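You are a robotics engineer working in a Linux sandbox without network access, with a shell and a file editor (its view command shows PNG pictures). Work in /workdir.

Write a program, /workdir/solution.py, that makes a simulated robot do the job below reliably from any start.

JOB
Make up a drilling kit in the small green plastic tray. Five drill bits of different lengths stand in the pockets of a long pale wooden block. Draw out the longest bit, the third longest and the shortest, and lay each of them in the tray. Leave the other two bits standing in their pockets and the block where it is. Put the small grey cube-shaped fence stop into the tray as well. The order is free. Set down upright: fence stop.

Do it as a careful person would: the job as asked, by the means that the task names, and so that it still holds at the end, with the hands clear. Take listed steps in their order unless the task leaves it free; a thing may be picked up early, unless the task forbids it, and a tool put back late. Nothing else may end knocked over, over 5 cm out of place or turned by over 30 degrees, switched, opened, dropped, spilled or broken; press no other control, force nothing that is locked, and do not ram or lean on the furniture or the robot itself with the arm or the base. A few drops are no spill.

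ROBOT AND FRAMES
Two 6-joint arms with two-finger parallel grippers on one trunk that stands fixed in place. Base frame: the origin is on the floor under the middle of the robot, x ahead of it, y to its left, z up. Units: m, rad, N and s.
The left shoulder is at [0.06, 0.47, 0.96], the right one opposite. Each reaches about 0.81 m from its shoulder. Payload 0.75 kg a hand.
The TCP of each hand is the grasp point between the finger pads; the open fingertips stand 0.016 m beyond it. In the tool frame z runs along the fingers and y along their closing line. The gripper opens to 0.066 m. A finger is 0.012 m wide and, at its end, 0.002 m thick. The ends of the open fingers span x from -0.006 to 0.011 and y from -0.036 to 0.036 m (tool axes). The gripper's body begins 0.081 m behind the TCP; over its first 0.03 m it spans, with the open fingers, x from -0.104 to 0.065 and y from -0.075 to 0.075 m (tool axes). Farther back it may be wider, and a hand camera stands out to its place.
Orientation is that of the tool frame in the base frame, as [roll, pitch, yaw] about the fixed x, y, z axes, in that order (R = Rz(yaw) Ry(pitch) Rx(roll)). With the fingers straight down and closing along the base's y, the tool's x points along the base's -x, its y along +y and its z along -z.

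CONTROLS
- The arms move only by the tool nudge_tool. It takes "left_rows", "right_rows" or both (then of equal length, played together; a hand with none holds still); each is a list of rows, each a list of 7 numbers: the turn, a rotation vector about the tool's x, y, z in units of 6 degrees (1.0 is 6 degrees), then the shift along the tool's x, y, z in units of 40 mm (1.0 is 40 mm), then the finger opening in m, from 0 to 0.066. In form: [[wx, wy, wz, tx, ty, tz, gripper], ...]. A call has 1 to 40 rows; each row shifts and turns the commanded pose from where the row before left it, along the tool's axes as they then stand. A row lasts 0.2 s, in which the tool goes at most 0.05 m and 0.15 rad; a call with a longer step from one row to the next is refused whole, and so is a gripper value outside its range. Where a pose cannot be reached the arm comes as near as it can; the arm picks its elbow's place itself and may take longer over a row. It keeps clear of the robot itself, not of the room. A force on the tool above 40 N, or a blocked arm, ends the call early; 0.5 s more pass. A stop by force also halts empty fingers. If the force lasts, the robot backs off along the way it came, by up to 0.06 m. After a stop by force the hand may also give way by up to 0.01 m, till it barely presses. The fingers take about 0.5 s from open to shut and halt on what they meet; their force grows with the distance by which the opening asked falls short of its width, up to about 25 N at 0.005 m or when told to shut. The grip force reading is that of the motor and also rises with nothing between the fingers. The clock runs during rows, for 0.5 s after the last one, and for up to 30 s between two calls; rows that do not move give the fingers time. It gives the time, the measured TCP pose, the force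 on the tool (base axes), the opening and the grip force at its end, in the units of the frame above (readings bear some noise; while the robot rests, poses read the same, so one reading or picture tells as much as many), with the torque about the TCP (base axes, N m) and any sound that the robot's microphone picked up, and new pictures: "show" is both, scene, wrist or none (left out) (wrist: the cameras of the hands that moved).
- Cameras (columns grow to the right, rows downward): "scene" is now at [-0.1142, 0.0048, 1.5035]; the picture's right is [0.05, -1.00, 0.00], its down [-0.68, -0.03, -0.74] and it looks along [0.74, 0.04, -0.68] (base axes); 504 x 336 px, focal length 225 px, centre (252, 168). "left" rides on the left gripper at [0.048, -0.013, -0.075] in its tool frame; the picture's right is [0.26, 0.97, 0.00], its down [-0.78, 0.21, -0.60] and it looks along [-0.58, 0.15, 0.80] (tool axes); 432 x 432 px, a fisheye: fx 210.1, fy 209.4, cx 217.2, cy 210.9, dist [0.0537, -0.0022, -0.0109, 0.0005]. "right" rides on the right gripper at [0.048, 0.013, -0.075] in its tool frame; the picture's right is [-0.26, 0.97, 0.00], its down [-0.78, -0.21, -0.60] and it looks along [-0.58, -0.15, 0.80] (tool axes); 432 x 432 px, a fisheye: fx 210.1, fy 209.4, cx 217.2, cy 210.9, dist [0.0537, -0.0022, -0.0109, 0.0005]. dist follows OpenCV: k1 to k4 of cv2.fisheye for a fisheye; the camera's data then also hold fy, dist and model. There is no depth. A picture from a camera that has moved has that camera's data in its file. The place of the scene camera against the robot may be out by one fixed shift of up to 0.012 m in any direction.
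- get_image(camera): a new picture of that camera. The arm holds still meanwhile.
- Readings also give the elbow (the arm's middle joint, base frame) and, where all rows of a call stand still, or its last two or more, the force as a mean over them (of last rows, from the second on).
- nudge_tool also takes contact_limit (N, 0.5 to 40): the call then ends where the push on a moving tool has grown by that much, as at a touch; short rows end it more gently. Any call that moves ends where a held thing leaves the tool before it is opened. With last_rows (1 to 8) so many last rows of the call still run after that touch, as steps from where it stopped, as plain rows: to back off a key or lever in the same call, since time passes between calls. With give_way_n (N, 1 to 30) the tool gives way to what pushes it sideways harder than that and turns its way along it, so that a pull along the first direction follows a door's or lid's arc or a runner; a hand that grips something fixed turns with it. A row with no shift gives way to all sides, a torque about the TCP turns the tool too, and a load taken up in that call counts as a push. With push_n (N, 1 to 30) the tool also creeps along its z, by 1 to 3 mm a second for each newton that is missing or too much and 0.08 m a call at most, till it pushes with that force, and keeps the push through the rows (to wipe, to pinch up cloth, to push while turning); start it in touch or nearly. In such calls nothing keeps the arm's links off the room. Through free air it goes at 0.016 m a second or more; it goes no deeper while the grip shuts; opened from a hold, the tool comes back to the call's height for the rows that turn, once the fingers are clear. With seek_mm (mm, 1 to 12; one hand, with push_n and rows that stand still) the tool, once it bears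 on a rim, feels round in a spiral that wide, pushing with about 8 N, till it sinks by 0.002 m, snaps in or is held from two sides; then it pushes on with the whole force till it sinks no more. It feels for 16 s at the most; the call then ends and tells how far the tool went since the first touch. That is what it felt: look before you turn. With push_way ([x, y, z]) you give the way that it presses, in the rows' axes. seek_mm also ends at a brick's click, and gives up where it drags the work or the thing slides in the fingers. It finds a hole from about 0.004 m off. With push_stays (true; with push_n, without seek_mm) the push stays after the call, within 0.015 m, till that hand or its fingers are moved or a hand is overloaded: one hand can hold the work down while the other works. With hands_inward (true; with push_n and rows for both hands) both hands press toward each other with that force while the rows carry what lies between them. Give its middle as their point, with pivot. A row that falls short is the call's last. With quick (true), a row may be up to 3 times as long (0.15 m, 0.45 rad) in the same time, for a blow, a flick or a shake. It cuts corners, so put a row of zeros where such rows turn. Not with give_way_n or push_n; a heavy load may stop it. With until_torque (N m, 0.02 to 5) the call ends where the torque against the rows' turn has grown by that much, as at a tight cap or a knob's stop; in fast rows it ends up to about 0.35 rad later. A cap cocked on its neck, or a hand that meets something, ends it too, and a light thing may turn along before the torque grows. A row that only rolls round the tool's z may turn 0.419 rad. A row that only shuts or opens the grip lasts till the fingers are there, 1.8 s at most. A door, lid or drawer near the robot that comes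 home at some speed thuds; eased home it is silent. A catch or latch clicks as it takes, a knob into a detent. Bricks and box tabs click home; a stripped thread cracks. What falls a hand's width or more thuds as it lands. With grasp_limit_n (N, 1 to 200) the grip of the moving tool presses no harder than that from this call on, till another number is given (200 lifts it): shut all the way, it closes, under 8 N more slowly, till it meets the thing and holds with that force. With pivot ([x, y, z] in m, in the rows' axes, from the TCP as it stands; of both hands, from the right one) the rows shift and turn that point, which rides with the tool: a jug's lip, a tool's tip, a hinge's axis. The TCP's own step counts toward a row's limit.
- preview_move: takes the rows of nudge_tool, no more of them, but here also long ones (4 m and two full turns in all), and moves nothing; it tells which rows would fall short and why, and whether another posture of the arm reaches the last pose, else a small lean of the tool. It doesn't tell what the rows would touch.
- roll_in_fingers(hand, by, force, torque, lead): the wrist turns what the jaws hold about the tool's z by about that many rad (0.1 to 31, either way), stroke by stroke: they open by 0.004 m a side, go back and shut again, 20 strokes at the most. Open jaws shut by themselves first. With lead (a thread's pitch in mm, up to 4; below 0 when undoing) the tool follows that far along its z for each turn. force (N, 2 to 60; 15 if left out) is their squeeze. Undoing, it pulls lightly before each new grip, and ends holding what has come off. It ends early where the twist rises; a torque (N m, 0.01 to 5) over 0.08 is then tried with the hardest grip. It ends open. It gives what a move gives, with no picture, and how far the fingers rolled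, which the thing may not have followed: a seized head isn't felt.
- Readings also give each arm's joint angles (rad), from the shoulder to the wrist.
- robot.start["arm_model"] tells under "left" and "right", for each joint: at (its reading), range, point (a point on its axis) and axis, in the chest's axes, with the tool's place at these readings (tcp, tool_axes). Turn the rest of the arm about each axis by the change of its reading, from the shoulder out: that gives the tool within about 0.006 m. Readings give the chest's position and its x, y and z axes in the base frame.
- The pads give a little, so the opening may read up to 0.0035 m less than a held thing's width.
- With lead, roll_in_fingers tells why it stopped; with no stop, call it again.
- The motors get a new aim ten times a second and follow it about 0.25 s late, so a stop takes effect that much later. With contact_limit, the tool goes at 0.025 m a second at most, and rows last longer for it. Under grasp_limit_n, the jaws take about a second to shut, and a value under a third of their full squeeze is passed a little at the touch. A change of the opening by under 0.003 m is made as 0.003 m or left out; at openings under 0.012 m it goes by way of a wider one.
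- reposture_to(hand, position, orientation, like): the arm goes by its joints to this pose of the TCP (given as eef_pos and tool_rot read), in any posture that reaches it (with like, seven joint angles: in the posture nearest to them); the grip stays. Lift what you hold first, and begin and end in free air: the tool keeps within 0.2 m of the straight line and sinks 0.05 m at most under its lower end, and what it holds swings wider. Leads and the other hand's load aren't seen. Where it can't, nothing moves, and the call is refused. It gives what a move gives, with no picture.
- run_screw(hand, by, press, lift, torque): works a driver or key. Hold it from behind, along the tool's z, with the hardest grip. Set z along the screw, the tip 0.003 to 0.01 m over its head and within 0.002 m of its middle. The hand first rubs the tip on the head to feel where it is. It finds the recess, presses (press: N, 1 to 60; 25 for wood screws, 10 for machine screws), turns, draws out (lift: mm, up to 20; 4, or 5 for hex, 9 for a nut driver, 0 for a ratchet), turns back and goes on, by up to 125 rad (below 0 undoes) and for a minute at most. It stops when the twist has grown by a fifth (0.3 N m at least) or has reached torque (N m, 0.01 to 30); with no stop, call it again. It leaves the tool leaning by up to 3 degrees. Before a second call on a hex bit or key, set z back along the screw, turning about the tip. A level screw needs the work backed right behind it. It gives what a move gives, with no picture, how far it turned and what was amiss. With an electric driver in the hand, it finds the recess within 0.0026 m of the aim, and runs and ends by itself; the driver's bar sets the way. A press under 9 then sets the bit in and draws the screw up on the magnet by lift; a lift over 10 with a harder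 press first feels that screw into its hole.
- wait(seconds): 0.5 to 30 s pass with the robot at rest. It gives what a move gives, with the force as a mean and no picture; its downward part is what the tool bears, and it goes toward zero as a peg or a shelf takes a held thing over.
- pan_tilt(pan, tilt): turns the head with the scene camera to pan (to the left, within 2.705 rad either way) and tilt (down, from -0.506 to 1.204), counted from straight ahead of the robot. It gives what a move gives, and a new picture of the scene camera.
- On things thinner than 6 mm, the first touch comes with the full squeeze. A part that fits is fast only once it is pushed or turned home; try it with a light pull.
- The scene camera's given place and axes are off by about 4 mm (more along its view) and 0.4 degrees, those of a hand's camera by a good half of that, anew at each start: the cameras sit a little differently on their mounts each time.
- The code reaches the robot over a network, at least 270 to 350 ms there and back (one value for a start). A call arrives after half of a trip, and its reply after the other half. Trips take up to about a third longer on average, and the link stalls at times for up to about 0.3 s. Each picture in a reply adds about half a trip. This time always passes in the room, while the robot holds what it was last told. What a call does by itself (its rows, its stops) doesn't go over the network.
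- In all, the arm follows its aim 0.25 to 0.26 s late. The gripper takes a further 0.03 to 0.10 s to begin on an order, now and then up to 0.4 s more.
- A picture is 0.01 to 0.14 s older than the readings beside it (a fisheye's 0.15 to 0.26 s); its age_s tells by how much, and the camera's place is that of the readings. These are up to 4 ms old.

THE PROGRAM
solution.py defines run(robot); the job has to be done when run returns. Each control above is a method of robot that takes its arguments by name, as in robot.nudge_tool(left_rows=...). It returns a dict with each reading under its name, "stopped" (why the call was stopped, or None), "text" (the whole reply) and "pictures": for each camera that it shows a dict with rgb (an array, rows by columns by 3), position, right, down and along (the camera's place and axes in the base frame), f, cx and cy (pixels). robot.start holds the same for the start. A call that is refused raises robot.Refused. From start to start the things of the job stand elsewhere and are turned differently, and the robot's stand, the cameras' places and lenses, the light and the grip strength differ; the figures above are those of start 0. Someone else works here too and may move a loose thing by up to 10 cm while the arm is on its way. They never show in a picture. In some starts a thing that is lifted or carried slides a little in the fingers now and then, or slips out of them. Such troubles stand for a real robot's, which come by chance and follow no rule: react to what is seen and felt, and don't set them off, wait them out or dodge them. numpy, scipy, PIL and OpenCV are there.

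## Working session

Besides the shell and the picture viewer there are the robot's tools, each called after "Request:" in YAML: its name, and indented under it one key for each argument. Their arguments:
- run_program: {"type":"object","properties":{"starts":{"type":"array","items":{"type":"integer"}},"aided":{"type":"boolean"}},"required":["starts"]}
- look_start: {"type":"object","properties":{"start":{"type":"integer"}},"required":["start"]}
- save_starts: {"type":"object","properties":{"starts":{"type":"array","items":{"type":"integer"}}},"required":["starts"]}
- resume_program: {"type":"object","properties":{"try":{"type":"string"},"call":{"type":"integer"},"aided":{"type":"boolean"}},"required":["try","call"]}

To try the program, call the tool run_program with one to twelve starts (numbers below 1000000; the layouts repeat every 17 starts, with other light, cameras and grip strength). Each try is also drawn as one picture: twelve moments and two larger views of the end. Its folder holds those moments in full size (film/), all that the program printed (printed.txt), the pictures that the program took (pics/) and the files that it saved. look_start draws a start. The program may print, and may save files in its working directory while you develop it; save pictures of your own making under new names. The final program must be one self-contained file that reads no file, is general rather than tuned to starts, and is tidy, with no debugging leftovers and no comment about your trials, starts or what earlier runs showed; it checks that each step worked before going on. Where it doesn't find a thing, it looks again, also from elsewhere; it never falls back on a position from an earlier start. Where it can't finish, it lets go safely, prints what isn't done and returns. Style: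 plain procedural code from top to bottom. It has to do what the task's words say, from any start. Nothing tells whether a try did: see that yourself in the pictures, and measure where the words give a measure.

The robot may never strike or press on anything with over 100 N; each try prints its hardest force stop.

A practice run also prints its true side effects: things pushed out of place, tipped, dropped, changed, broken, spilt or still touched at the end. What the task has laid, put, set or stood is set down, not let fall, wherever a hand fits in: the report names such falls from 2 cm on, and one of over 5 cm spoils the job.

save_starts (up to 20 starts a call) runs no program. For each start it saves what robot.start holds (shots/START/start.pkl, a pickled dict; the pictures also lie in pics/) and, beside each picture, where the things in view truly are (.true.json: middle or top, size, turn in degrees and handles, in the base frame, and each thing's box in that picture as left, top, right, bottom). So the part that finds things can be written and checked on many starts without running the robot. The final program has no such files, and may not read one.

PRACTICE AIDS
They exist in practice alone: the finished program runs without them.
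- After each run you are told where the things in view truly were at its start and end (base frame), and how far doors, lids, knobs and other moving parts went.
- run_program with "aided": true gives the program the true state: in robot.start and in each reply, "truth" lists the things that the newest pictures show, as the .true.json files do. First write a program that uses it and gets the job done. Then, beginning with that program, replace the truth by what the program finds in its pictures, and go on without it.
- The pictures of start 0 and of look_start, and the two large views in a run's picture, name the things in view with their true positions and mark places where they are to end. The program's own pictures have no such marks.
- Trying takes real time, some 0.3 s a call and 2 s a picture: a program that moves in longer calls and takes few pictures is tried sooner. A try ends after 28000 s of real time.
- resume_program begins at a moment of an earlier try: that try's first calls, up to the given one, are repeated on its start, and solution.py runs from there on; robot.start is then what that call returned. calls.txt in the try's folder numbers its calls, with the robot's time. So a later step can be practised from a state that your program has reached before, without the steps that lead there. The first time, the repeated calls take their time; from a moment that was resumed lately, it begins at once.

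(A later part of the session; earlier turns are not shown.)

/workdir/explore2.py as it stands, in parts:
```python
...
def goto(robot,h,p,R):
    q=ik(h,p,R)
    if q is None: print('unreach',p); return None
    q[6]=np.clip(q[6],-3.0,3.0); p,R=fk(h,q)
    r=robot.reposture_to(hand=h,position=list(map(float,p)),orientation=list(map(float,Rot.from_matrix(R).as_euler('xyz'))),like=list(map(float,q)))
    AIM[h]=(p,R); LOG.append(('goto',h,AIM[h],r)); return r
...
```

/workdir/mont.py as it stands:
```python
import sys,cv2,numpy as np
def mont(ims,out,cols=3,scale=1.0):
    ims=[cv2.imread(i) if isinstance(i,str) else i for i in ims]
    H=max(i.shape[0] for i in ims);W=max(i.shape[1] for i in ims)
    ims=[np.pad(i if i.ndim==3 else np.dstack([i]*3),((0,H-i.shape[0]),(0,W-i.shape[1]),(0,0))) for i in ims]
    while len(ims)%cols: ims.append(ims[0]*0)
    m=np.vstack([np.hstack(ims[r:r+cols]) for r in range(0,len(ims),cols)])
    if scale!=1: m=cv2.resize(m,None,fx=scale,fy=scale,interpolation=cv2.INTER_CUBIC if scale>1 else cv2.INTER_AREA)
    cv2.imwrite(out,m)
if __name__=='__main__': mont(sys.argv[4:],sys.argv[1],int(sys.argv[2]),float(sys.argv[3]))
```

View /workdir/my/m.png

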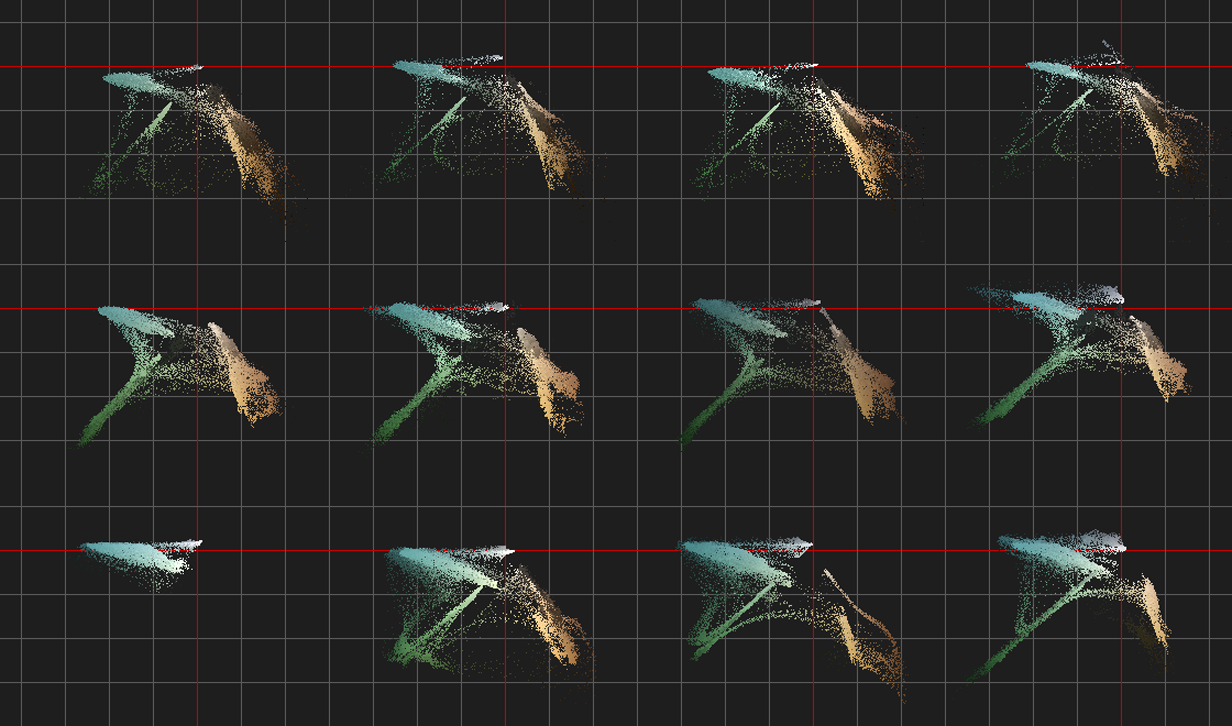

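```bash
cd /workdir; mkdir -p src; cat > src/a_head.py <<'EOF'
"""Make up a drilling kit: three drill bits and the fence stop go into the green tray.

The scene camera finds the things roughly. A hand camera then fits a model of each thing to
its picture, which places the thing relative to the fingers whatever the joints' error is.
A pose is a pair (position, rotation matrix) in the base frame. Lengths are in metres.
"""
import itertools

import cv2
import numpy as np
from scipy import ndimage
from scipy.spatial.transform import Rotation

DEG = np.pi / 180
UP = np.array([0.0, 0.0, 1.0])

# The things of the job. Each has its origin in the middle of its underside, x along its length.
BENCH_Z = 0.861
TRAY_SIZE = np.array([0.200, 0.140, 0.030])
TRAY_INSIDE = np.array([0.188, 0.128])
TRAY_FLOOR = 0.004
BLOCK_SIZE = np.array([0.200, 0.050, 0.024])
POCKETS_X = 0.030 * np.arange(-3, 4)
POCKET_WIDTH = 0.012
POCKET_FLOOR = 0.004
STOP_SIZE = np.array([0.050, 0.030, 0.042])
KNOB_LENGTH = 0.012
KNOB_HEIGHT = 0.027
KNOB_RADIUS = 0.0065

# One finger in the tool frame, y counted from its pad: the tapering end and the thick root.
FINGER_END = np.array([[5.8, 0.3, 20.5], [5.8, 2.2, 20.5], [-3.3, 0.1, 20.5], [-3.3, 2.2, 20.5],
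                       [17.4, 5.4, -32], [17.4, 22.5, -32], [-13, 4.3, -32], [-13, 22.5, -32]]) / 1000
FINGER_ROOT = np.array([[x, y, z] for x, z in [(17, -32), (24, -39), (26, -47), (19, -58), (19, -72),
                                               (-18, -72), (-13, -32)] for y in (5, 27)]) / 1000


# ---------------------------------------------------------------- geometry

def unit(v):
    return v / np.linalg.norm(v, axis=-1, keepdims=True)


def turn(rotvec):
    return Rotation.from_rotvec(rotvec).as_matrix()


def about_z(angle):
    return turn([0, 0, angle])


def about_y(angle):
    return turn([0, angle, 0])


def turn_between(a, b):
    """The rotation vector, in base axes, that takes orientation a to b."""
    return Rotation.from_matrix(b @ a.T).as_rotvec()


def wrap(angle):
    return (angle + np.pi) % (2 * np.pi) - np.pi


def bearing(v):
    return np.arctan2(v[1], v[0])


def to_base(pose, points):
    return np.asarray(points, float) @ pose[1].T + pose[0]


def to_local(pose, points):
    return (np.asarray(points, float) - pose[0]) @ pose[1]


def chain(outer, inner):
    return to_base(outer, inner[0]), outer[1] @ inner[1]


def relative(outer, pose):
    return to_local(outer, pose[0]), outer[1].T @ pose[1]


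def shifted(pose, by):
    return pose[0] + by, pose[1]


def standing(x, y, yaw):
    return np.array([x, y, BENCH_Z]), about_z(yaw)


def box_corners(size):
    return np.array(list(itertools.product((-0.5, 0.5), (-0.5, 0.5), (0, 1)))) * size


def grid(*axes):
    return np.stack(np.meshgrid(*axes, indexing='ij'), -1).reshape(-1, len(axes))


def span(reach, step):
    return step * np.arange(-round(reach / step), round(reach / step) + 1)

EOF
cat > src/b_view.py <<'EOF'

# ---------------------------------------------------------------- pictures

def make_view(picture):
    """A picture with its camera's pose; 'hidden' marks the pixels that show nothing of the room."""
    u, _, vt = np.linalg.svd(np.array([picture['right'], picture['down'], picture['along']], float).T)
    rgb = np.asarray(picture['rgb'], np.float32)
    view = {'rgb': rgb, 'pose': (np.array(picture['position'], float), u @ vt),
            'focal': np.array([picture['f'], picture.get('fy', picture['f'])]),
            'centre': np.array([picture['cx'], picture['cy']]) - 0.5,
            'dist': picture['dist'] if picture.get('model') == 'fisheye' else None,
            'hidden': np.zeros(rgb.shape[:2], np.float32)}
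    if view['dist'] is not None:
        rows, columns = np.indices(rgb.shape[:2])
        view['hidden'][np.hypot(columns - view['centre'][0], rows - view['centre'][1]) > 1.04 * picture['f']] = 1
    return view


def project(view, points):
    local = to_local(view['pose'], points)
    xy, z = local[..., :2], local[..., 2:]
    if view['dist'] is None:
        return view['centre'] + view['focal'] * xy / np.maximum(z, 1e-6)
    radius = np.linalg.norm(xy, axis=-1, keepdims=True) + 1e-12
    angle = np.minimum(np.arctan2(radius, z), 1.6)
    bend = np.polyval([*view['dist'][::-1], 1], angle ** 2)
    return view['centre'] + view['focal'] * xy * angle * bend / radius


def sample(image, pixels, outside=0.0):
    return ndimage.map_coordinates(image, [pixels[..., 1], pixels[..., 0]], order=1, cval=outside)


def is_seen(view, pixels):
    return sample(view['hidden'], pixels, 1.0) < 0.01


def blur(image, sigma):
    return cv2.GaussianBlur(image, (0, 0), sigma)


def disc(width):
    return cv2.getStructuringElement(cv2.MORPH_ELLIPSE, (int(width) | 1, int(width) | 1))


def outline(corners, eye, step, trim=0.1):
    """Points and tangents round the silhouette of a convex body, the body to the tangents' right."""
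    rays = corners - eye
    ahead = unit(unit(rays).mean(0))
    across = unit(np.cross(ahead, [0.3, 0.5, 0.8]))
    flat = rays @ np.array([across, np.cross(ahead, across)]).T / np.maximum(rays @ ahead, 1e-4)[:, None]
    ring = corners[cv2.convexHull((flat * 1000).astype(np.float32), returnPoints=False)[:, 0]]
    points, tangents = [], []
    for a, b in zip(ring, np.roll(ring, -1, 0)):
        for share in np.linspace(trim, 1 - trim, max(2, int(np.linalg.norm(b - a) / step))):
            points.append(a + share * (b - a))
            tangents.append(unit(b - a))
    return np.array(points), np.array(tangents)


def silhouette(view, corners, grow=0):
    """The mask of a convex body, given by its corners in the base frame."""
    mask = np.zeros(view['hidden'].shape, np.uint8)
    ring = project(view, outline(corners, view['pose'][0], 0.004, 0.0)[0])
    cv2.fillPoly(mask, [np.round(ring).astype(np.int32)], 1)
    return (cv2.dilate(mask, disc(2 * grow)) if grow else mask).astype(np.float32)


def hide(view, corners, grow=4):
    """The same view with a convex body masked out."""
    return dict(view, hidden=np.maximum(view['hidden'], silhouette(view, corners, grow)))


def greenness(view):
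    r, g, b = cv2.split(blur(view['rgb'], 0.7))
    return np.clip((g - np.maximum(r, b)) / 40, -0.2, 1.5)


def greyness(view):
    """High on bare light metal, low on the mat, on wood and in the tray."""
    r, g, b = cv2.split(blur(view['rgb'], 0.7))
    return np.clip((2 * (b - g) - np.maximum(g - r, 2 * (r - g))) / 60, -1.2, 0.3)


def darkness(view):
    return -blur(view['rgb'], 0.6).mean(2) / 100


def thin_darkness(view, width):
    """By what share each pixel is darker than its surroundings, for marks under so many pixels wide."""
    grey = blur(view['rgb'], 0.6).mean(2)
    return 1 - (grey + 10) / (cv2.morphologyEx(grey, cv2.MORPH_CLOSE, disc(width)) + 10)


# ---------------------------------------------------------------- fitting a model to a picture

def cross_sections(view, image, points, tangents, offsets):
    """The image's values across a model's lines, at offsets in pixels to each line's right."""
    pixels = project(view, points)
    along = unit(project(view, points + 1e-4 * tangents) - pixels)
    normals = np.stack([-along[:, 1], along[:, 0]], 1)
    spots = pixels[:, None] + offsets[:, None] * normals[:, None]
    values = np.mean([sample(image, spots + s * along[:, None]) for s in (-1.5, 0, 1.5)], 0)
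    return pixels, normals, values, is_seen(view, spots)


def best_match(pixels, normals, response, offsets, least):
    """Where each cross section responds most, with a weight that is 0 where it responds too little."""
    rows = np.arange(len(response))
    best = np.argmax(response * (1 - 0.4 * (offsets / offsets.max()) ** 2), 1)
    around = np.clip(best[:, None] + np.arange(-3, 4), 0, len(offsets) - 1)
    peak = response[rows, best]
    share = np.maximum(response[rows[:, None], around] - 0.6 * peak[:, None], 1e-9)
    offset = (share * offsets[around]).sum(1) / share.sum(1)
    return pixels + offset[:, None] * normals, normals, np.clip(peak / least - 1, 0, 1)


def match_edges(view, image, points, tangents, reach, least):
    """Find, near a model's edges, the steps up of the image toward the body."""
    offsets = span(reach + 4, 0.5)
    pixels, normals, values, seen = cross_sections(view, image, points, tangents, offsets)
    step = ndimage.gaussian_filter1d(values, 2.4, axis=1, order=1) * 6
    step *= ndimage.minimum_filter1d(seen, 9, axis=1)
    return best_match(pixels, normals, step[:, 8:-8], offsets[8:-8], least)


def refine(view, pose, match, reaches, slack):
    """Move a pose till a model lies on what `match` finds, in ever narrower searches.

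    match(pose, reach) gives model points, their pixels as found, the normals and the weights.
    slack is how far the pose may be off: three lengths and three angles, in base axes.
    Returns the pose and, for each model point in view, whether it came to lie on its match.
    """
    start, slack, change = pose, np.asarray(slack, float), np.zeros(6)

    def moved(by):
        return start[0] + by[:3], turn(by[3:]) @ start[1]

    def misfit(by):
        return ((project(view, to_base(moved(by), points)) - found) * normals).sum(1)

    for reach in reaches:
        points, found, normals, weights = match(moved(change), reach)
        for softness in (reach, reach / 2, max(0.7, reach / 4)):
            error = misfit(change)
            slope = np.stack([(misfit(change + d) - error) / 1e-5 for d in np.eye(6) * 1e-5], 1)
            trust = 0.5 * weights / (1 + (error / softness) ** 2) ** 2
            change = change - np.linalg.solve(slope.T * trust @ slope + np.diag(slack ** -2.0),
                                              slope.T @ (trust * error) + change / slack ** 2)
    in_view = is_seen(view, project(view, to_base(moved(change), points)))
    return moved(change), ((weights > 0.2) & (np.abs(misfit(change)) < 1.3))[in_view]


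def fit_convex(view, image, corners, pose, step, reaches, slack, least):
    """Fit the silhouette of a convex body to the steps of an image."""
    def match(pose, reach):
        points, tangents = outline(corners, to_local(pose, view['pose'][0]), step)
        return (points, *match_edges(view, image, to_base(pose, points), tangents @ pose[1].T, reach, least))

    return refine(view, pose, match, reaches, slack)


def best_placing(view, pose, score, shifts, yaws):
    """The best of a grid of shifts (own axes) and turns; score takes a function from model points to pixels."""
    best = (-np.inf, pose)
    for yaw in yaws:
        axes = pose[1] @ about_z(yaw)
        origins = to_base(pose, shifts)
        marks = score(lambda points: project(view, origins[:, None] + points @ axes.T))
        if marks.max() > best[0]:
            best = (marks.max(), (origins[marks.argmax()], axes))
    return best


# ---------------------------------------------------------------- the fingers in their camera

def finger_bodies(shape, gap):
    return [(shape + [0, gap / 2, 0]) * [1, side, 1] for side in (-1, 1)]


def fit_fingers(view, tool, gap):
    """How far the camera sits from its given place, in tool axes, or None if the fingers don't show well."""
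    image = np.clip(darkness(view), -1.1, 0)

    def match(pose, reach):
        eye = to_local(pose, view['pose'][0])
        points, tangents = map(np.vstack, zip(*[outline(body, eye, 0.0015, 0.03)
                                                for body in finger_bodies(FINGER_END, gap)]))
        end = points[:, 2] > -0.02
        points, tangents = points[end], tangents[end]
        return (points, *match_edges(view, image, to_base(pose, points), tangents @ pose[1].T, reach, 0.1))

    pose, good = refine(view, tool, match, (14, 9, 5, 3, 2), [0.003] * 3 + [0.3 * DEG] * 3)
    return relative(pose, view['pose']), good.mean()

EOF
cat > t7.py <<'EOF'
import pickle,glob
exec(open('src/a_head.py').read()+open('src/b_view.py').read())
np.set_printoptions(precision=2,suppress=True,linewidth=170)
from scipy.optimize import least_squares
def tool_of(r,h): return np.array(r[h+'_eef_pos']),Rotation.from_euler('xyz',r[h+'_tool_rot']).as_matrix()
D=[]
for s in (0,1,2,3,4,5,6,7,8,9,10,12):
    L=pickle.load(open(f'runs/004_start{s}/log.pkl','rb'))
    out=[]
    for t,h,a,r in L:
        if t in ('survey','pre','tray','stop','stopnear','rtray'):
            v=make_view(r['pictures'][h]); tool=tool_of(r,h)
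            m,g=fit_fingers(v,tool,r[h+'_finger_gap']); m0=relative(tool,v['pose'])
            out.append(f"{(m[0]-m0[0])*1000} {g:.2f}")
            D.append((s,h,t,v,tool,r[h+'_finger_gap'],m))
    print(s,' | '.join(out))
pickle.dump(D,open('my/fing.pkl','wb'))
EOF
python3 t7.py
```

```text
0 [0.41 0.17 1.81] 0.71 | [0.15 0.55 1.04] 0.92 | [-1.73 -0.28  1.37] 0.92 | [-1.65 -2.01 -0.03] 0.68 | [-1.75 -1.43  0.29] 0.69 | [-1.13 -1.31 -0.56] 0.78
1 [-1.9  -0.43 -0.56] 0.61 | [-2.19  0.66  0.1 ] 0.84 | [-1.57  1.96 -0.44] 0.92 | [-1.99  1.13  2.27] 0.71 | [-1.78  1.28  1.47] 0.68 | [-1.66  0.74  1.9 ] 0.77
2 [ 3.47  1.18 -1.31] 0.66 | [2.2  1.45 0.69] 0.88 | [2.07 0.42 1.02] 0.92 | [-0.44  1.09  0.91] 0.70 | [-0.94  1.68  0.26] 0.69 | [-0.77  1.25  1.72] 0.75
3 [ 1.54  1.4  -1.63] 0.65 | [0.11 1.73 2.31] 0.91 | [-0.79  3.    0.88] 0.95 | [-2.1  -1.95 -0.39] 0.68 | [-2.16 -1.28 -1.07] 0.67 | [-1.87 -2.08 -0.16] 0.72
4 [-0.14 -2.32 -0.06] 0.67 | [-1.09 -2.16  2.15] 0.82 | [ 0.45 -1.35  1.57] 0.87 | [-3.3  -0.49 -1.13] 0.69 | [-3.48 -0.06 -0.86] 0.68 | [-3.06 -0.83 -1.23] 0.74
5 [-1.72 -0.23  3.26] 0.65 | [-1.82  0.39  2.61] 0.82 | [ 0.07 -0.32  0.95] 0.90 | [-2.72  0.52  2.94] 0.67 | [-2.6   0.46  2.77] 0.68 | [-2.84  0.39  2.78] 0.75
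6 [-0.33  2.6   2.13] 0.65 | [-0.29  3.06  2.03] 0.86 | [1.07 2.92 0.28] 0.92 | [ 1.27 -1.36  1.19] 0.73 | [ 1.38 -1.25  1.1 ] 0.71 | [ 1.32 -1.18  1.73] 0.76
7 [-2.02  1.31  0.13] 0.65 | [-1.9   0.88  0.36] 0.82 | [-1.2  -0.08  0.49] 0.91 | [ 0.51 -0.43 -1.91] 0.69 | [ 0.42  0.02 -1.38] 0.67 | [ 0.72 -0.19 -1.93] 0.72
8 [-3.29  1.9   3.34] 0.61 | [-3.45  2.39  4.78] 0.84 | [-1.43  0.05  1.03] 0.91 | [-2.03 -1.1  -0.16] 0.68 | [-2.74 -1.56  0.48] 0.68 | [-2.16 -0.88 -0.37] 0.75
9 [ 0.61  1.36 -1.27] 0.66 | [ 0.28  1.63 -0.78] 0.87 | [-0.71  0.06  0.7 ] 0.92 | [0.1  0.26 0.24] 0.68 | [ 0.23 -0.16  0.38] 0.71 | [0.31 0.48 0.39] 0.76
10 [ 1.01  1.01 -1.08] 0.69 | [ 0.96  1.52 -1.66] 0.86 | [0.86 0.74 0.18] 0.89 | [-0.38 -1.45  0.45] 0.68 | [-0.02 -1.67 -0.04] 0.68 | [-0.58 -1.47 -0.08] 0.72
12 [ 2.99  2.24 -2.57] 0.69 | [2.15 2.64 0.19] 0.83 | [0.79 0.03 1.86] 0.92 | [-2.06 -0.85 -0.46] 0.68 | [-2.23 -0.51 -0.07] 0.70 | [-2.   -0.48 -1.33] 0.74
```

```bash
cd /workdir; cat > t8.py <<'EOF'
import pickle,glob
exec(open('src/a_head.py').read()+open('src/b_view.py').read())
np.set_printoptions(precision=2,suppress=True,linewidth=170)
from scipy.optimize import least_squares
D=pickle.load(open('my/fing.pkl','rb'))
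R0={h:Rotation.from_matrix([relative(d[4],d[3]['pose'])[1] for d in D if d[1]==h]).mean().as_matrix() for h in('left','right')}
for h in R0: print(h,np.round(R0[h],4).tolist(),np.mean([relative(d[4],d[3]['pose'])[0] for d in D if d[1]==h],0)*1000)
for s,h,t,v,tool,gap,m in D:
    if s in (8,12):
        m0=relative(tool,v['pose']); print(s,h,t,'given',m0[0]*1000,np.degrees(turn_between(R0[h],m0[1])),'fit',m[0]*1000,np.degrees(turn_between(R0[h],m[1])))
from mont import mont
o=[]
for s,h,t,v,tool,gap,m in D:
    if s==8 and t in('tray','stop'):
        v=dict(v,pose=chain(tool,m)); im=cv2.resize((255*(v['rgb'][:,:,::-1]/255)**.5).astype(np.uint8),None,fx=3,fy=3,interpolation=cv2.INTER_CUBIC)
        for sh,col in((FINGER_END,(0,0,255)),(FINGER_ROOT,(255,0,255))):
          for b in finger_bodies(sh,gap):
            for p in project(v,outline(to_base(tool,b),v['pose'][0],0.001,0)[0]): cv2.circle(im,tuple(((p+.5)*3).astype(int)),1,col,-1)
        o.append(im[400:1000])
mont(o,'my/m.png',1,0.8)
EOF
python3 t8.py
```

```text
left [[0.2562, -0.7757, -0.5768], [0.9666, 0.2055, 0.153], [-0.0002, -0.5967, 0.8025]] [ 47.63 -12.7  -75.57]
right [[-0.2561, -0.7758, -0.5766], [0.9667, -0.2057, -0.1526], [-0.0002, -0.5965, 0.8026]] [ 47.81  12.36 -74.57]
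8 left survey given [ 48.05 -13.12 -75.65] [ 0.14 -0.03  0.02] fit [ 44.76 -11.22 -72.31] [ 0.17  0.02 -0.05]
8 left pre given [ 47.96 -13.53 -75.82] [ 0.04 -0.01 -0.05] fit [ 44.51 -11.15 -71.04] [0.02 0.02 0.06]
8 left tray given [ 47.42 -11.74 -75.79] [ 0.01  0.01 -0.03] fit [ 45.98 -11.69 -74.75] [0.07 0.04 0.01]
8 right stop given [ 47.31  12.   -74.16] [-0.02 -0.01  0.  ] fit [ 45.28  10.9  -74.31] [ 0.02 -0.16 -0.01]
8 right stopnear given [ 47.66  12.7  -74.04] [ 0.11  0.03 -0.01] fit [ 44.92  11.14 -73.57] [ 0.09 -0.06  0.1 ]
8 right rtray given [ 47.48  12.   -74.41] [0.03 0.01 0.08] fit [ 45.31  11.13 -74.78] [ 0.07 -0.09  0.07]
12 left survey given [ 47.51 -13.73 -75.43] [ 0.05 -0.06  0.11] fit [ 50.51 -11.49 -77.99] [ 0.08 -0.01 -0.02]
12 left pre given [ 47.15 -14.06 -75.22] [-0.02 -0.02  0.06] fit [ 49.3  -11.41 -75.03] [0.1  0.04 0.03]
12 left tray given [ 47.93 -11.18 -75.47] [ 0.02 -0.03  0.05] fit [ 48.72 -11.15 -73.61] [0.22 0.03 0.01]
12 right stop given [ 47.31  12.22 -74.24] [-0.02 -0.07  0.06] fit [ 45.25  11.37 -74.7 ] [-0.04 -0.15  0.15]
12 right stopnear given [ 47.47  11.94 -74.35] [ 0.01 -0.1   0.02] fit [ 45.23  11.43 -74.42] [-0.03 -0.19  0.14]
12 right rtray given [ 47.42  12.07 -73.99] [ 0.05 -0.08  0.07] fit [ 45.42  11.58 -75.31] [ 0.   -0.12  0.19]
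```

View /workdir/my/m.png

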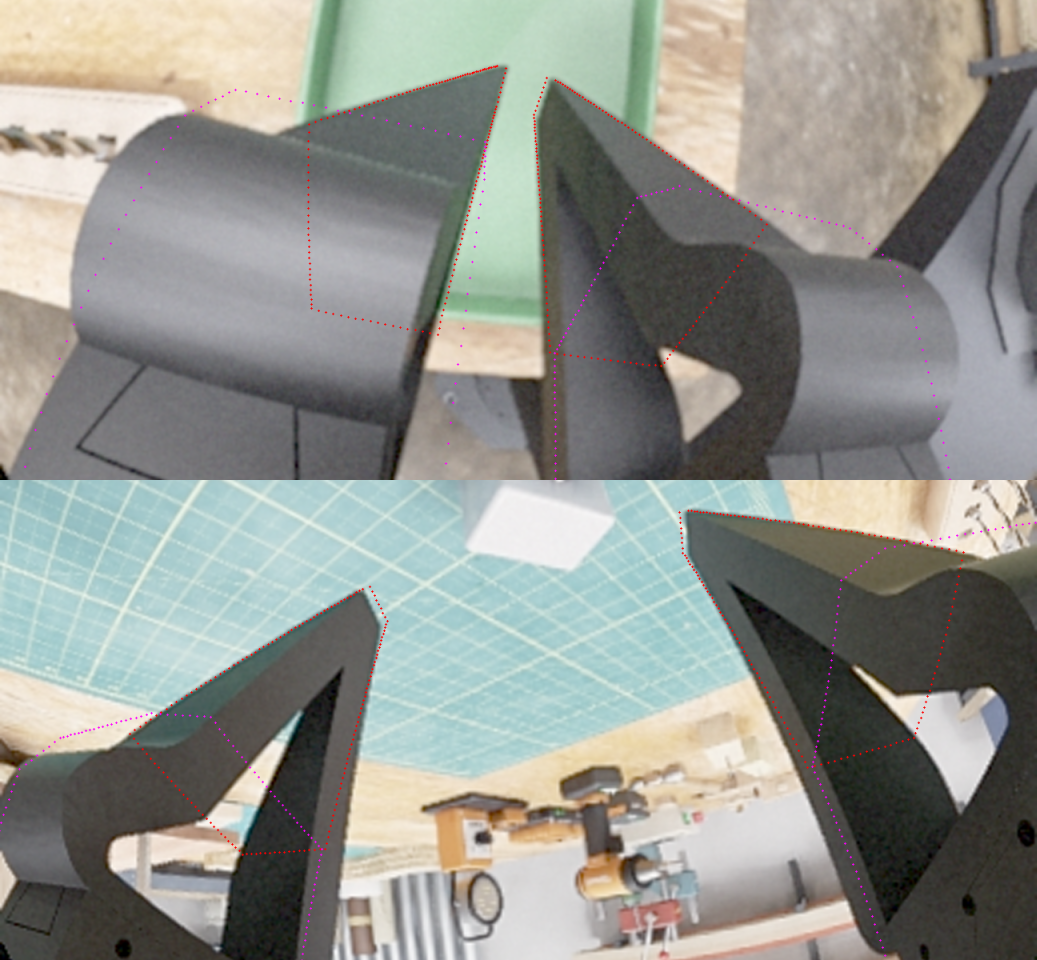

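```bash
cd /workdir; cat > t9.py <<'EOF'
import pickle,glob
exec(open('src/a_head.py').read()+open('src/b_view.py').read())
np.set_printoptions(precision=2,suppress=True,linewidth=170)
from scipy.optimize import least_squares
from scipy.sparse import lil_matrix
D=pickle.load(open('my/fing.pkl','rb'))
keys=sorted({(d[0],d[1]) for d in D})
nom={k:(np.mean([relative(d[4],d[3]['pose'])[0] for d in D if d[1]==k[1]],0),Rotation.from_matrix([relative(d[4],d[3]['pose'])[1] for d in D if d[1]==k[1]]).mean().as_matrix()) for k in keys}
mounts={k:[d[6] for d in D if d[:2]==k and d[2] in('tray','rtray')][0] for k in keys}
F0=FINGER_END.copy(); F=F0.copy()
I=(np.zeros(3),np.eye(3))
x=np.concatenate([np.zeros(24)]+[np.r_[(mounts[k][0]-nom[k][0])*1000,0,0,0] for k in keys])
def mount(x,k):
    i=24+6*keys.index(k); return nom[k][0]+x[i:i+3]/1000,turn(x[i+3:i+6]*DEG)@nom[k][1]
for it in range(4):
    F=F0+x[:24].reshape(8,3)/1000; obs=[]
    for s,h,t,v,tool,gap,m in D:
        v=dict(v,pose=mount(x,(s,h))); image=np.clip(darkness(v),-1.1,0)
        for side,b in zip((-1,1),finger_bodies(F,gap)):
            p,tg=outline(b,v['pose'][0],0.002,0.05); e=p[:,2]>-0.02; p,tg=p[e],tg[e]
            W=np.zeros((len(p),8))
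            for n,(pp,tt) in enumerate(zip(p,tg)):
                d=np.linalg.norm(np.cross(b-pp,tt),axis=1); i,j=np.argsort(d)[:2]; a=np.linalg.norm(pp-b[i])/np.linalg.norm(b[j]-b[i]); W[n,i]=1-a;W[n,j]=a
            f,nn,w=match_edges(v,image,p,tg,3,0.15); obs.append(((s,h),v,side,gap,W,f,nn,w))
    def res(x):
        F=F0+x[:24].reshape(8,3)/1000; o=[]; ms={k:mount(x,k) for k in keys}
        for k,v,side,gap,W,f,nn,w in obs:
            o.append(((project(dict(v,pose=ms[k]),(W@F+[0,gap/2,0])*[1,side,1])-f)*nn).sum(1)*w*0.3)
        return np.concatenate(o+[x[:24]/2,(x[24:].reshape(-1,6)/[1.5,1.5,1.5,.15,.15,.15]).ravel()])
    x=least_squares(res,x,loss='soft_l1',f_scale=1.0,max_nfev=6).x; r=res(x); print(it,np.std(r[:-len(x)])/.3)
print((F0*1000+x[:24].reshape(8,3)).round(1).tolist()); X=x[24:].reshape(-1,6); print(X[0::2].mean(0),X[1::2].mean(0),X.std(0))
EOF
time python3 t9.py
```

```text
0 0.4068778916088958
1 0.40018870875013485
2 0.4072658921356522
3 0.40708912179100193
[[8.2, 0.2, 16.4], [7.5, 2.1, 17.7], [-1.5, 0.3, 16.1], [-3.3, 2.3, 20.4], [17.4, 5.4, -32.0], [18.0, 22.4, -31.9], [-18.1, 4.7, -31.3], [-13.0, 22.5, -32.0]]
[ 0.57  0.86  0.42 -0.    0.01 -0.01] [-0.62 -0.51  0.23 -0.01 -0.01  0.05] [1.77 1.28 2.06 0.02 0.02 0.06]
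real	0m32.034s
user	0m36.132s
sys	0m0.476s
```

```bash
cd /workdir; python3 - <<'EOF'
s=open('src/a_head.py').read()
a=s.index('FINGER_END = '); b=s.index('\n\n\n# ---------------------------------------------------------------- geometry')
s=s[:a]+'''FINGER_END = np.array([[8.2, 0.2, 16.4], [7.5, 2.1, 17.7], [-1.5, 0.3, 16.1], [-1.5, 2.2, 16.5],
                       [17.4, 5.4, -32], [18, 22.4, -32], [-18, 4.7, -32], [-18, 22.4, -32]]) / 1000
FINGER_ROOT = np.array([[x, y, z] for x, z in [(17, -32), (23, -40), (26, -49), (19, -58), (19, -72),
                                               (-19, -72), (-18, -32)] for y in (5, 29)]) / 1000'''+s[b:]
open('src/a_head.py','w').write(s)
EOF
cat > src/c_find.py <<'EOF'

# ---------------------------------------------------------------- finding the things

def plan_image(view, image, z, xs, ys):
    """An image as it lies on the level plane at height z."""
    return sample(image, project(view, grid(xs, ys, [z]))).reshape(len(xs), len(ys))


def bench_grid(step):
    """Coordinates along x and y over the space before the robot."""
    return np.arange(0.2, 1.0, step), np.arange(-0.65, 0.65, step)


def peaks(score, xs, ys, apart, count):
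    """The best separate places of a plan image, as (score, row, column)."""
    tops = np.argwhere(score == ndimage.maximum_filter(score, int(2 * apart / (xs[1] - xs[0]))))
    return sorted(((score[i, j], i, j) for i, j in tops), reverse=True)[:count]


def contrast_score(view, image, corners, pose, step, margin):
    """A score for best_placing: how much higher an image is just inside a silhouette than just outside."""
    points, tangents = outline(corners, to_local(pose, view['pose'][0]), step)
    inward = unit(np.cross(points - to_local(pose, view['pose'][0]), tangents)) * margin

    def score(pixels_of):
        inner, outer = pixels_of(points + inward), pixels_of(points - inward)
        seen = is_seen(view, inner) & is_seen(view, outer)
        return ((sample(image, inner) - sample(image, outer)) * seen).mean(1)

    return score


def spot_tray(view):
    """The tray in a picture of the whole bench, or None."""
    xs, ys = bench_grid(0.004)
    green = greenness(view)
    mask = ndimage.binary_opening(plan_image(view, green, BENCH_Z + 0.015, xs, ys) > 0.4, iterations=2)
    labels, count = ndimage.label(mask)
    best = (0.6, None)
    for label in range(1, count + 1):
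        cells = np.argwhere(labels == label)
        if not 0.3 < len(cells) * 0.004 ** 2 / np.prod(TRAY_SIZE[:2]) < 2:
            continue
        i, j = np.round(cv2.minAreaRect(cells.astype(np.float32))[0]).astype(int)
        for yaw in np.arange(0, 180, 20) * DEG:
            pose, good = fit_convex(view, green, box_corners(TRAY_SIZE), standing(xs[i], ys[j], yaw), 0.008,
                                    (6, 4, 3, 2), [0.03, 0.03, 1e-4, 1e-4, 1e-4, 0.3], 0.1)
            if good.size and good.mean() > best[0]:
                best = (good.mean(), pose)
    return best[1]


def fit_tray(view, guess):
    """The tray in a hand camera's picture, near a guess, or None."""
    green, corners = greenness(view), box_corners(TRAY_SIZE)
    score = contrast_score(view, blur(green, 2), corners, guess, 0.012, 0.006)
    for reach, step, swing in ((0.036, 0.006, 8), (0.12, 0.01, 24)):
        shifts = grid(span(reach, step), span(reach, step), span(0.012, 0.012))
        pose = best_placing(view, guess, score, shifts, span(swing, 4) * DEG)[1]
        pose, good = fit_convex(view, green, corners, pose, 0.004, (16, 10, 6, 3, 2),
                                [0.02, 0.02, 0.015, 3 * DEG, 3 * DEG, 10 * DEG], 0.12)
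        if good.sum() > 45 and good.mean() > 0.6:
            return pose
    return None


def spot_blocks(view):
    """Places, best first, where a picture of the whole bench shows a row of thin upright things."""
    xs, ys = bench_grid(0.003)
    dark = np.minimum(thin_darkness(view, 7), 0.45)
    pale = blur(cv2.morphologyEx(view['rgb'][..., 0], cv2.MORPH_CLOSE, disc(7)), 2)
    top = BENCH_Z + BLOCK_SIZE[2]
    pockets = plan_image(view, dark, top, xs, ys)
    posts = np.mean([plan_image(view, dark, top + z, xs, ys) for z in np.arange(0.01, 0.06, 0.007)], 0)
    on_wood = np.clip(plan_image(view, pale, top, xs, ys) / np.percentile(pale, 90), 0, 1) ** 2
    yaws = np.arange(0, 180, 3) * DEG
    scores = []
    for yaw in yaws:
        def moved(image, x, y=0.0):
            di, dj = (about_z(yaw) @ [x, y, 0])[:2] / 0.003
            return cv2.warpAffine(image, np.float32([[1, 0, -dj], [0, 1, -di]]), image.shape[::-1])

        hole = pockets - np.maximum(moved(pockets, 0.015), moved(pockets, -0.015))
        post = posts - np.maximum(moved(posts, 0.015), moved(posts, -0.015))
        score = sum(moved(hole, x) for x in POCKETS_X) + sum(moved(post, x) for x in POCKETS_X[1:-1])
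        scores.append(score * np.min([moved(on_wood, x) for x in POCKETS_X], 0))
    scores = np.array(scores)
    return [(score, standing(xs[i], ys[j], yaws[scores[:, i, j].argmax()]))
            for score, i, j in peaks(scores.max(0), xs, ys, 0.06, 3) if score > 0.3]


def pocket_edges(eye, filled):
    """Points and tangents on the pockets' rims; a bit hides the far part of its pocket."""
    points, tangents = [], []
    for number, x in enumerate(POCKETS_X):
        for quarter in range(4):
            tangent, outward = about_z(quarter * np.pi / 2)[:, :2].T
            for share in (-0.3, 0, 0.3):
                offset = POCKET_WIDTH * (0.5 * outward + share * tangent)
                if number not in filled or offset @ unit((eye - [x, 0, 0]) * [1, 1, 0]) > 0.001:
                    points.append(offset + [x, 0, BLOCK_SIZE[2]])
                    tangents.append(tangent)
    return np.array(points), np.array(tangents)


def match_lines(view, image, points, tangents, reach, least):
    """Find, near a model's lines, the middles of the ridges of an image."""
    offsets = span(reach + 10, 0.5)
    pixels, normals, values, seen = cross_sections(view, image, points, tangents, offsets)
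    ridge = ndimage.gaussian_filter1d(values, 5, axis=1) * ndimage.minimum_filter1d(seen, 21, axis=1)
    return best_match(pixels, normals, ridge[:, 20:-20], offsets[20:-20], least)


def fit_block(view, guess, filled, reach):
    """The block in a hand camera's picture, within `reach` of a guess, or None.

    filled lists the pockets known to hold a bit; None if that isn't known yet.
    """
    dark = thin_darkness(view, 27)
    soft = blur(dark, 1.5)
    eye = to_local(guess, view['pose'][0])
    near = np.array([0, np.sign(eye[1]), 0])
    mouths = np.array([[x, 0, BLOCK_SIZE[2]] for x in POCKETS_X])

    def score(pixels_of):
        middle = pixels_of(mouths + 0.002 * near)
        around = [sample(soft, pixels_of(mouths + by)) for by in ([0.013, 0, 0], [-0.013, 0, 0], 0.013 * near)]
        return (np.minimum(sample(soft, middle) - np.max(around, 0), 0.3) * is_seen(view, middle)).sum(1)

    def match(pose, reach):
        points, tangents = pocket_edges(to_local(pose, view['pose'][0]), range(1, 6) if filled is None else filled)
        found = match_edges(view, dark, to_base(pose, points), tangents @ pose[1].T, reach, 0.08)
        if not filled:
            return (points, *found)
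        shafts = grid(POCKETS_X[list(filled)], [0], BLOCK_SIZE[2] + np.arange(0.012, 0.056, 0.003))
        lines = match_lines(view, dark, to_base(pose, shafts), pose[1][:, 2], reach, 0.12)
        return (np.vstack([points, shafts]), np.vstack([found[0], lines[0]]), np.vstack([found[1], lines[1]]),
                np.concatenate([found[2], 0.3 * lines[2]]))

    pose = best_placing(view, guess, score, grid(span(reach, 0.003), span(reach, 0.003), span(reach / 2, 0.005)),
                        span(max(2, 200 * reach), 2) * DEG)[1]
    pose, good = refine(view, pose, match, (5, 4, 3, 2), [0.01, 0.01, 0.01, 2.5 * DEG, 2.5 * DEG, 5 * DEG])
    return pose, good


def bit_tops(view, block):
    """For each pocket, how high its bit reaches above the block's underside: 0 if it is empty, None if hidden."""
    dark = thin_darkness(view, 27)
    heights = np.arange(BLOCK_SIZE[2] + 0.012, 0.15, 0.001)
    tops = []
    for x in POCKETS_X:
        def across(by):
            pixels = project(view, to_base(block, grid(x + by, [0], heights))).reshape(len(by), -1, 2)
            return sample(dark, pixels), is_seen(view, pixels)

        middle, seen = across(span(0.004, 0.0005))
        sides = [across(side * np.array([0.008, 0.009, 0.010]))[0].min(0) for side in (-1, 1)]
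        contrast = middle.max(0) - np.maximum(*sides)
        usual = np.median(contrast[:30])
        end = np.argmax(np.cumsum(np.minimum(contrast, usual) - 0.5 * usual))
        if usual < 0.15:
            tops.append(0.0 if seen[:, :30].mean() > 0.8 else None)
        else:
            tops.append(heights[end] if seen[:, end:end + 5].all() else None)
    return tops


def spot_stops(view):
    """Places, best first, where a picture of the whole bench shows a small light grey thing."""
    xs, ys = bench_grid(0.003)
    light = np.clip(blur(view['rgb'], 0.7).mean(2) / np.percentile(view['rgb'], 85), 0, 1)
    grey = plan_image(view, np.clip(greyness(view) + 0.7, 0, 0.7) * light, BENCH_Z + 0.03, xs, ys)
    ring = (disc(35) - np.pad(disc(25), 5)).astype(np.float32)
    score = cv2.filter2D(grey, -1, disc(13) / disc(13).sum()) - cv2.filter2D(grey, -1, ring / ring.sum())
    return [(score, standing(xs[i], ys[j], 0.0)) for score, i, j in peaks(score, xs, ys, 0.04, 3) if score > 0.1]


def fit_stop(view, guess, reach):
    """The stop's body in a hand camera's picture, within `reach` of a guess, or None."""
    grey, corners = greyness(view), box_corners(STOP_SIZE)
    soft = blur(grey, 2)
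    rough = box_corners(np.array([0.036, 0.036, STOP_SIZE[2]]))
    guess = best_placing(view, guess, contrast_score(view, blur(grey, 4), rough, guess, 0.008, 0.008),
                         grid(span(reach, 0.005), span(reach, 0.005), [0]), [0])[1]
    starts = []
    for yaw in np.arange(0, 180, 10) * DEG:
        pose = (guess[0], guess[1] @ about_z(yaw))
        sight = unit(to_local(pose, view['pose'][0]))
        shifts = grid(span(0.009, 0.003), span(0.009, 0.003), [0])[:, None] + span(0.024, 0.012)[:, None] * sight
        score = contrast_score(view, soft, corners, pose, 0.005, 0.003)
        starts.append(best_placing(view, pose, score, shifts.reshape(-1, 3), [0]))
    fits = [fit_convex(view, grey, corners, pose, 0.0015, (8, 5, 3, 2),
                       [0.015, 0.015, 0.015, 2 * DEG, 2 * DEG, 15 * DEG], 0.08)
            for _, pose in sorted(starts, key=lambda start: -start[0])[:4]]
    return max(fits, key=lambda fit: fit[1].sum())

EOF
cat > dev.py <<'EOF'
import pickle,glob,time,json
for f in ('a_head','b_view','c_find'): exec(open(f'/workdir/src/{f}.py').read())
from mont import mont
np.set_printoptions(precision=1,suppress=True,linewidth=170)
def tool_of(r,h): return np.array(r[h+'_eef_pos']),Rotation.from_euler('xyz',r[h+'_tool_rot']).as_matrix()
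def wview(r,h):
    v=make_view(r['pictures'][h]); tool=tool_of(r,h); gap=r[h+'_finger_gap']
    m,g=fit_fingers(v,tool,gap); v['pose']=chain(tool,m)
    for sh in(FINGER_END,FINGER_ROOT):
        for b in finger_bodies(sh,gap): v=hide(v,to_base(tool,b))
    return v
def truth(rs):
    T={}
    for r in rs:
        for t in r.get('truth',[]):
            if 'centre' in t: T[t['name']]=t
    return T
def tpose(t): return standing(t['centre'][0],t['centre'][1],t['yaw']*DEG)
def perr(p,q):
    if p is None: return 'None'
    w=turn_between(q[1],p[1])
    if abs(w[2])>np.pi/2: w=turn_between(q[1],p[1]@about_z(np.pi))
    return f'{(p[0]-q[0])*1000} {w/DEG}'
def canvas(v,k=2): return cv2.resize(np.clip(v['rgb'][:,:,::-1],0,255).astype(np.uint8),None,fx=k,fy=k,interpolation=cv2.INTER_CUBIC)
def dots(im,v,P,col=(0,0,255),k=2):
    for p in project(v,P): cv2.circle(im,tuple(((p+.5)*k).astype(int)),1,col,-1)
S12=(0,1,2,3,4,5,6,7,8,9,10,12)
def log(s,run='004'): return pickle.load(open(f'/workdir/runs/{run}_start{s}/log.pkl','rb'))
EOF
cat > t10.py <<'EOF'
from dev import *
for s in S12:
    L=log(s); r=[x[3] for x in L if x[0]=='scene'][0]; T=truth([r]); v=make_view(r['pictures']['scene'])
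    b=standing(*(np.array(T['10 mm drill bit']['centre'][:2])+.0424),45*DEG)
    t0=time.time(); tr=spot_tray(v); t1=time.time(); bl=spot_blocks(v); t2=time.time(); st=spot_stops(v)
    print(s,'tray',perr(tr,tpose(T['kit tray'])),'block',perr(bl[0][1],b),[round(float(x[0]),2) for x in bl],'stop',(st[0][1][0]-tpose(T['fence stop'])[0])*1000,[round(float(x[0]),2) for x in st],f'{t1-t0:.1f} {t2-t1:.1f}')
EOF
python3 t10.py
```

```text
Traceback (most recent call last):
  File "/workdir/t10.py", line 6, in <module>
    print(s,'tray',perr(tr,tpose(T['kit tray'])),'block',perr(bl[0][1],b),[round(float(x[0]),2) for x in bl],'stop',(st[0][1][0]-tpose(T['fence stop'])[0])*1000,[round(float(x[0]),2) for x in st],f'{t1-t0:.1f} {t2-t1:.1f}')
                                 ~^^^^^^^^^^^^
KeyError: 'kit tray'
```

```bash
cd /workdir; cat >> dev.py <<'EOF'
def truth0(s):
    T=truth([{'truth':json.load(open(f))['things']} for f in glob.glob(f'/workdir/shots/{s%17}/pics/*.true.json')])
    b=standing(*(np.array(T['10 mm drill bit']['centre'][:2])+.0424),45*DEG)
    return {'tray':tpose(T['kit tray']),'block':b,'stop':tpose(T['fence stop'])}
EOF
cat > t10.py <<'EOF'
from dev import *
for s in S12:
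    L=log(s); r=[x[3] for x in L if x[0]=='scene'][0]; T=truth0(s); v=make_view(r['pictures']['scene'])
    t0=time.time(); tr=spot_tray(v); t1=time.time(); bl=spot_blocks(v); t2=time.time(); st=spot_stops(v)
    print(s,'tray',perr(tr,T['tray']),'block',perr(bl[0][1],T['block']) if bl else None,[round(float(x[0]),2) for x in bl],'stop',(st[0][1][0]-T['stop'][0])*1000,[round(float(x[0]),2) for x in st],f'{t1-t0:.1f} {t2-t1:.1f}')
EOF
python3 t10.py
```

```text
0 tray [21.  -1.2 -0. ] [ 0.   0.  -0.5] block [12.6 -1.4  0. ] [0. 0. 0.] [2.92, 0.54, 0.38] stop [20. -2.  0.] [0.48, 0.43, 0.11] 0.2 1.1
1 tray [ 1.4  3.5 -0. ] [ 0.   0.  -0.5] block [-5.4  4.6  0. ] [0. 0. 0.] [3.13, 0.47, 0.38] stop [-4.  6.  0.] [0.59, 0.53, 0.25] 0.2 1.1
2 tray [12.8  1.9 -0. ] [ 0.   0.  -1.4] block [4.6 3.6 0. ] [0. 0. 0.] [2.85, 0.48, 0.43] stop [17. -1.  0.] [0.58, 0.45, 0.18] 0.2 1.1
3 tray None block [9.6 3.6 0. ] [0. 0. 0.] [2.39, 0.52, 0.52] stop [21.  4.  0.] [0.54, 0.12] 0.2 1.1
4 tray [ 2.   7.2 -0. ] [ 0.   0.  -0.5] block [-4.4  6.6  0. ] [0. 0. 0.] [2.97, 0.59, 0.32] stop [-1.  4.  0.] [0.59, 0.49, 0.21] 0.2 1.1
5 tray None block [0.6 1.6 0. ] [0. 0. 0.] [2.46, 0.38, 0.31] stop [-59. 573.   0.] [0.42, 0.39] 0.5 1.1
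6 tray [13.5  3.4 -0. ] [ 0.   0.  -1.1] block [8.6 5.6 0. ] [0. 0. 0.] [3.04, 0.47, 0.38] stop [10. -2.  0.] [0.59, 0.2, 0.14] 0.2 0.9
7 tray [11.5 -1.7 -0. ] [ 0.   0.  -0.2] block [-1.4 -3.4  0. ] [0. 0. 0.] [3.31, 0.5, 0.38] stop [ 9. -3.  0.] [0.6, 0.55, 0.21] 0.1 0.8
8 tray [-1.7 -5.4 -0. ] [0.  0.  1.3] block [-4.4 -1.4  0. ] [0. 0. 0.] [2.83, 0.45, 0.43] stop [ 7. -7.  0.] [0.59, 0.49, 0.33] 0.1 0.9
9 tray [ 4.8 -6.5 -0. ] [ 0.   0.  -0.6] block [-3.4 -6.4  0. ] [0. 0. 0.] [3.09, 0.5, 0.4] stop [  7. -10.   0.] [0.64, 0.26, 0.12] 0.1 1.0
10 tray [15.4 -0.8 -0. ] [-0.   0.  -1.5] block [10.6  1.6  0. ] [0. 0. 0.] [3.99, 0.45, 0.39] stop [-24. 512.   0.] [0.44, 0.43, 0.16] 0.1 1.0
12 tray [  1.2 -10.4  -0. ] [ 0.  0. -0.] block [-3.4 -7.4  0. ] [0. 0. 0.] [2.72, 0.47, 0.46] stop [-170.  383.    0.] [0.59, 0.59, 0.26] 0.1 0.8
```

```bash
cd /workdir; cat > t11.py <<'EOF'
from dev import *
o=[]
for s in (3,5,12):
    L=log(s); r=[x[3] for x in L if x[0]=='scene'][0]; T=truth0(s); v=make_view(r['pictures']['scene'])
    im=canvas(v,3); 
    p,good=fit_convex(v,greenness(v),box_corners(TRAY_SIZE),T['tray'],0.008,(6,4,3,2),[0.03,0.03,1e-4,1e-4,1e-4,0.3],0.1); print(good.mean())
    dots(im,v,outline(to_base(p,box_corners(TRAY_SIZE)),v['pose'][0],0.008)[0],k=3)
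    for sc,q in spot_stops(v): cv2.circle(im,tuple((project(v,q[0]+[0,0,.03])*3).astype(int)),20,(255,0,255),1)
    c=(project(v,T['tray'][0]+[.1,.08,0])*3).astype(int); o.append(im[c[1]-180:c[1]+200,c[0]-330:c[0]+200])
    g=cv2.resize(np.clip(greenness(v)*150+30,0,255).astype(np.uint8),None,fx=3,fy=3); o.append(g[c[1]-180:c[1]+200,c[0]-330:c[0]+200])
mont(o[0::2]+o[1::2],'my/m.png',3,0.9)
EOF
python3 t11.py
```

```text
0.6
0.5222222222222223
0.9666666666666667
```

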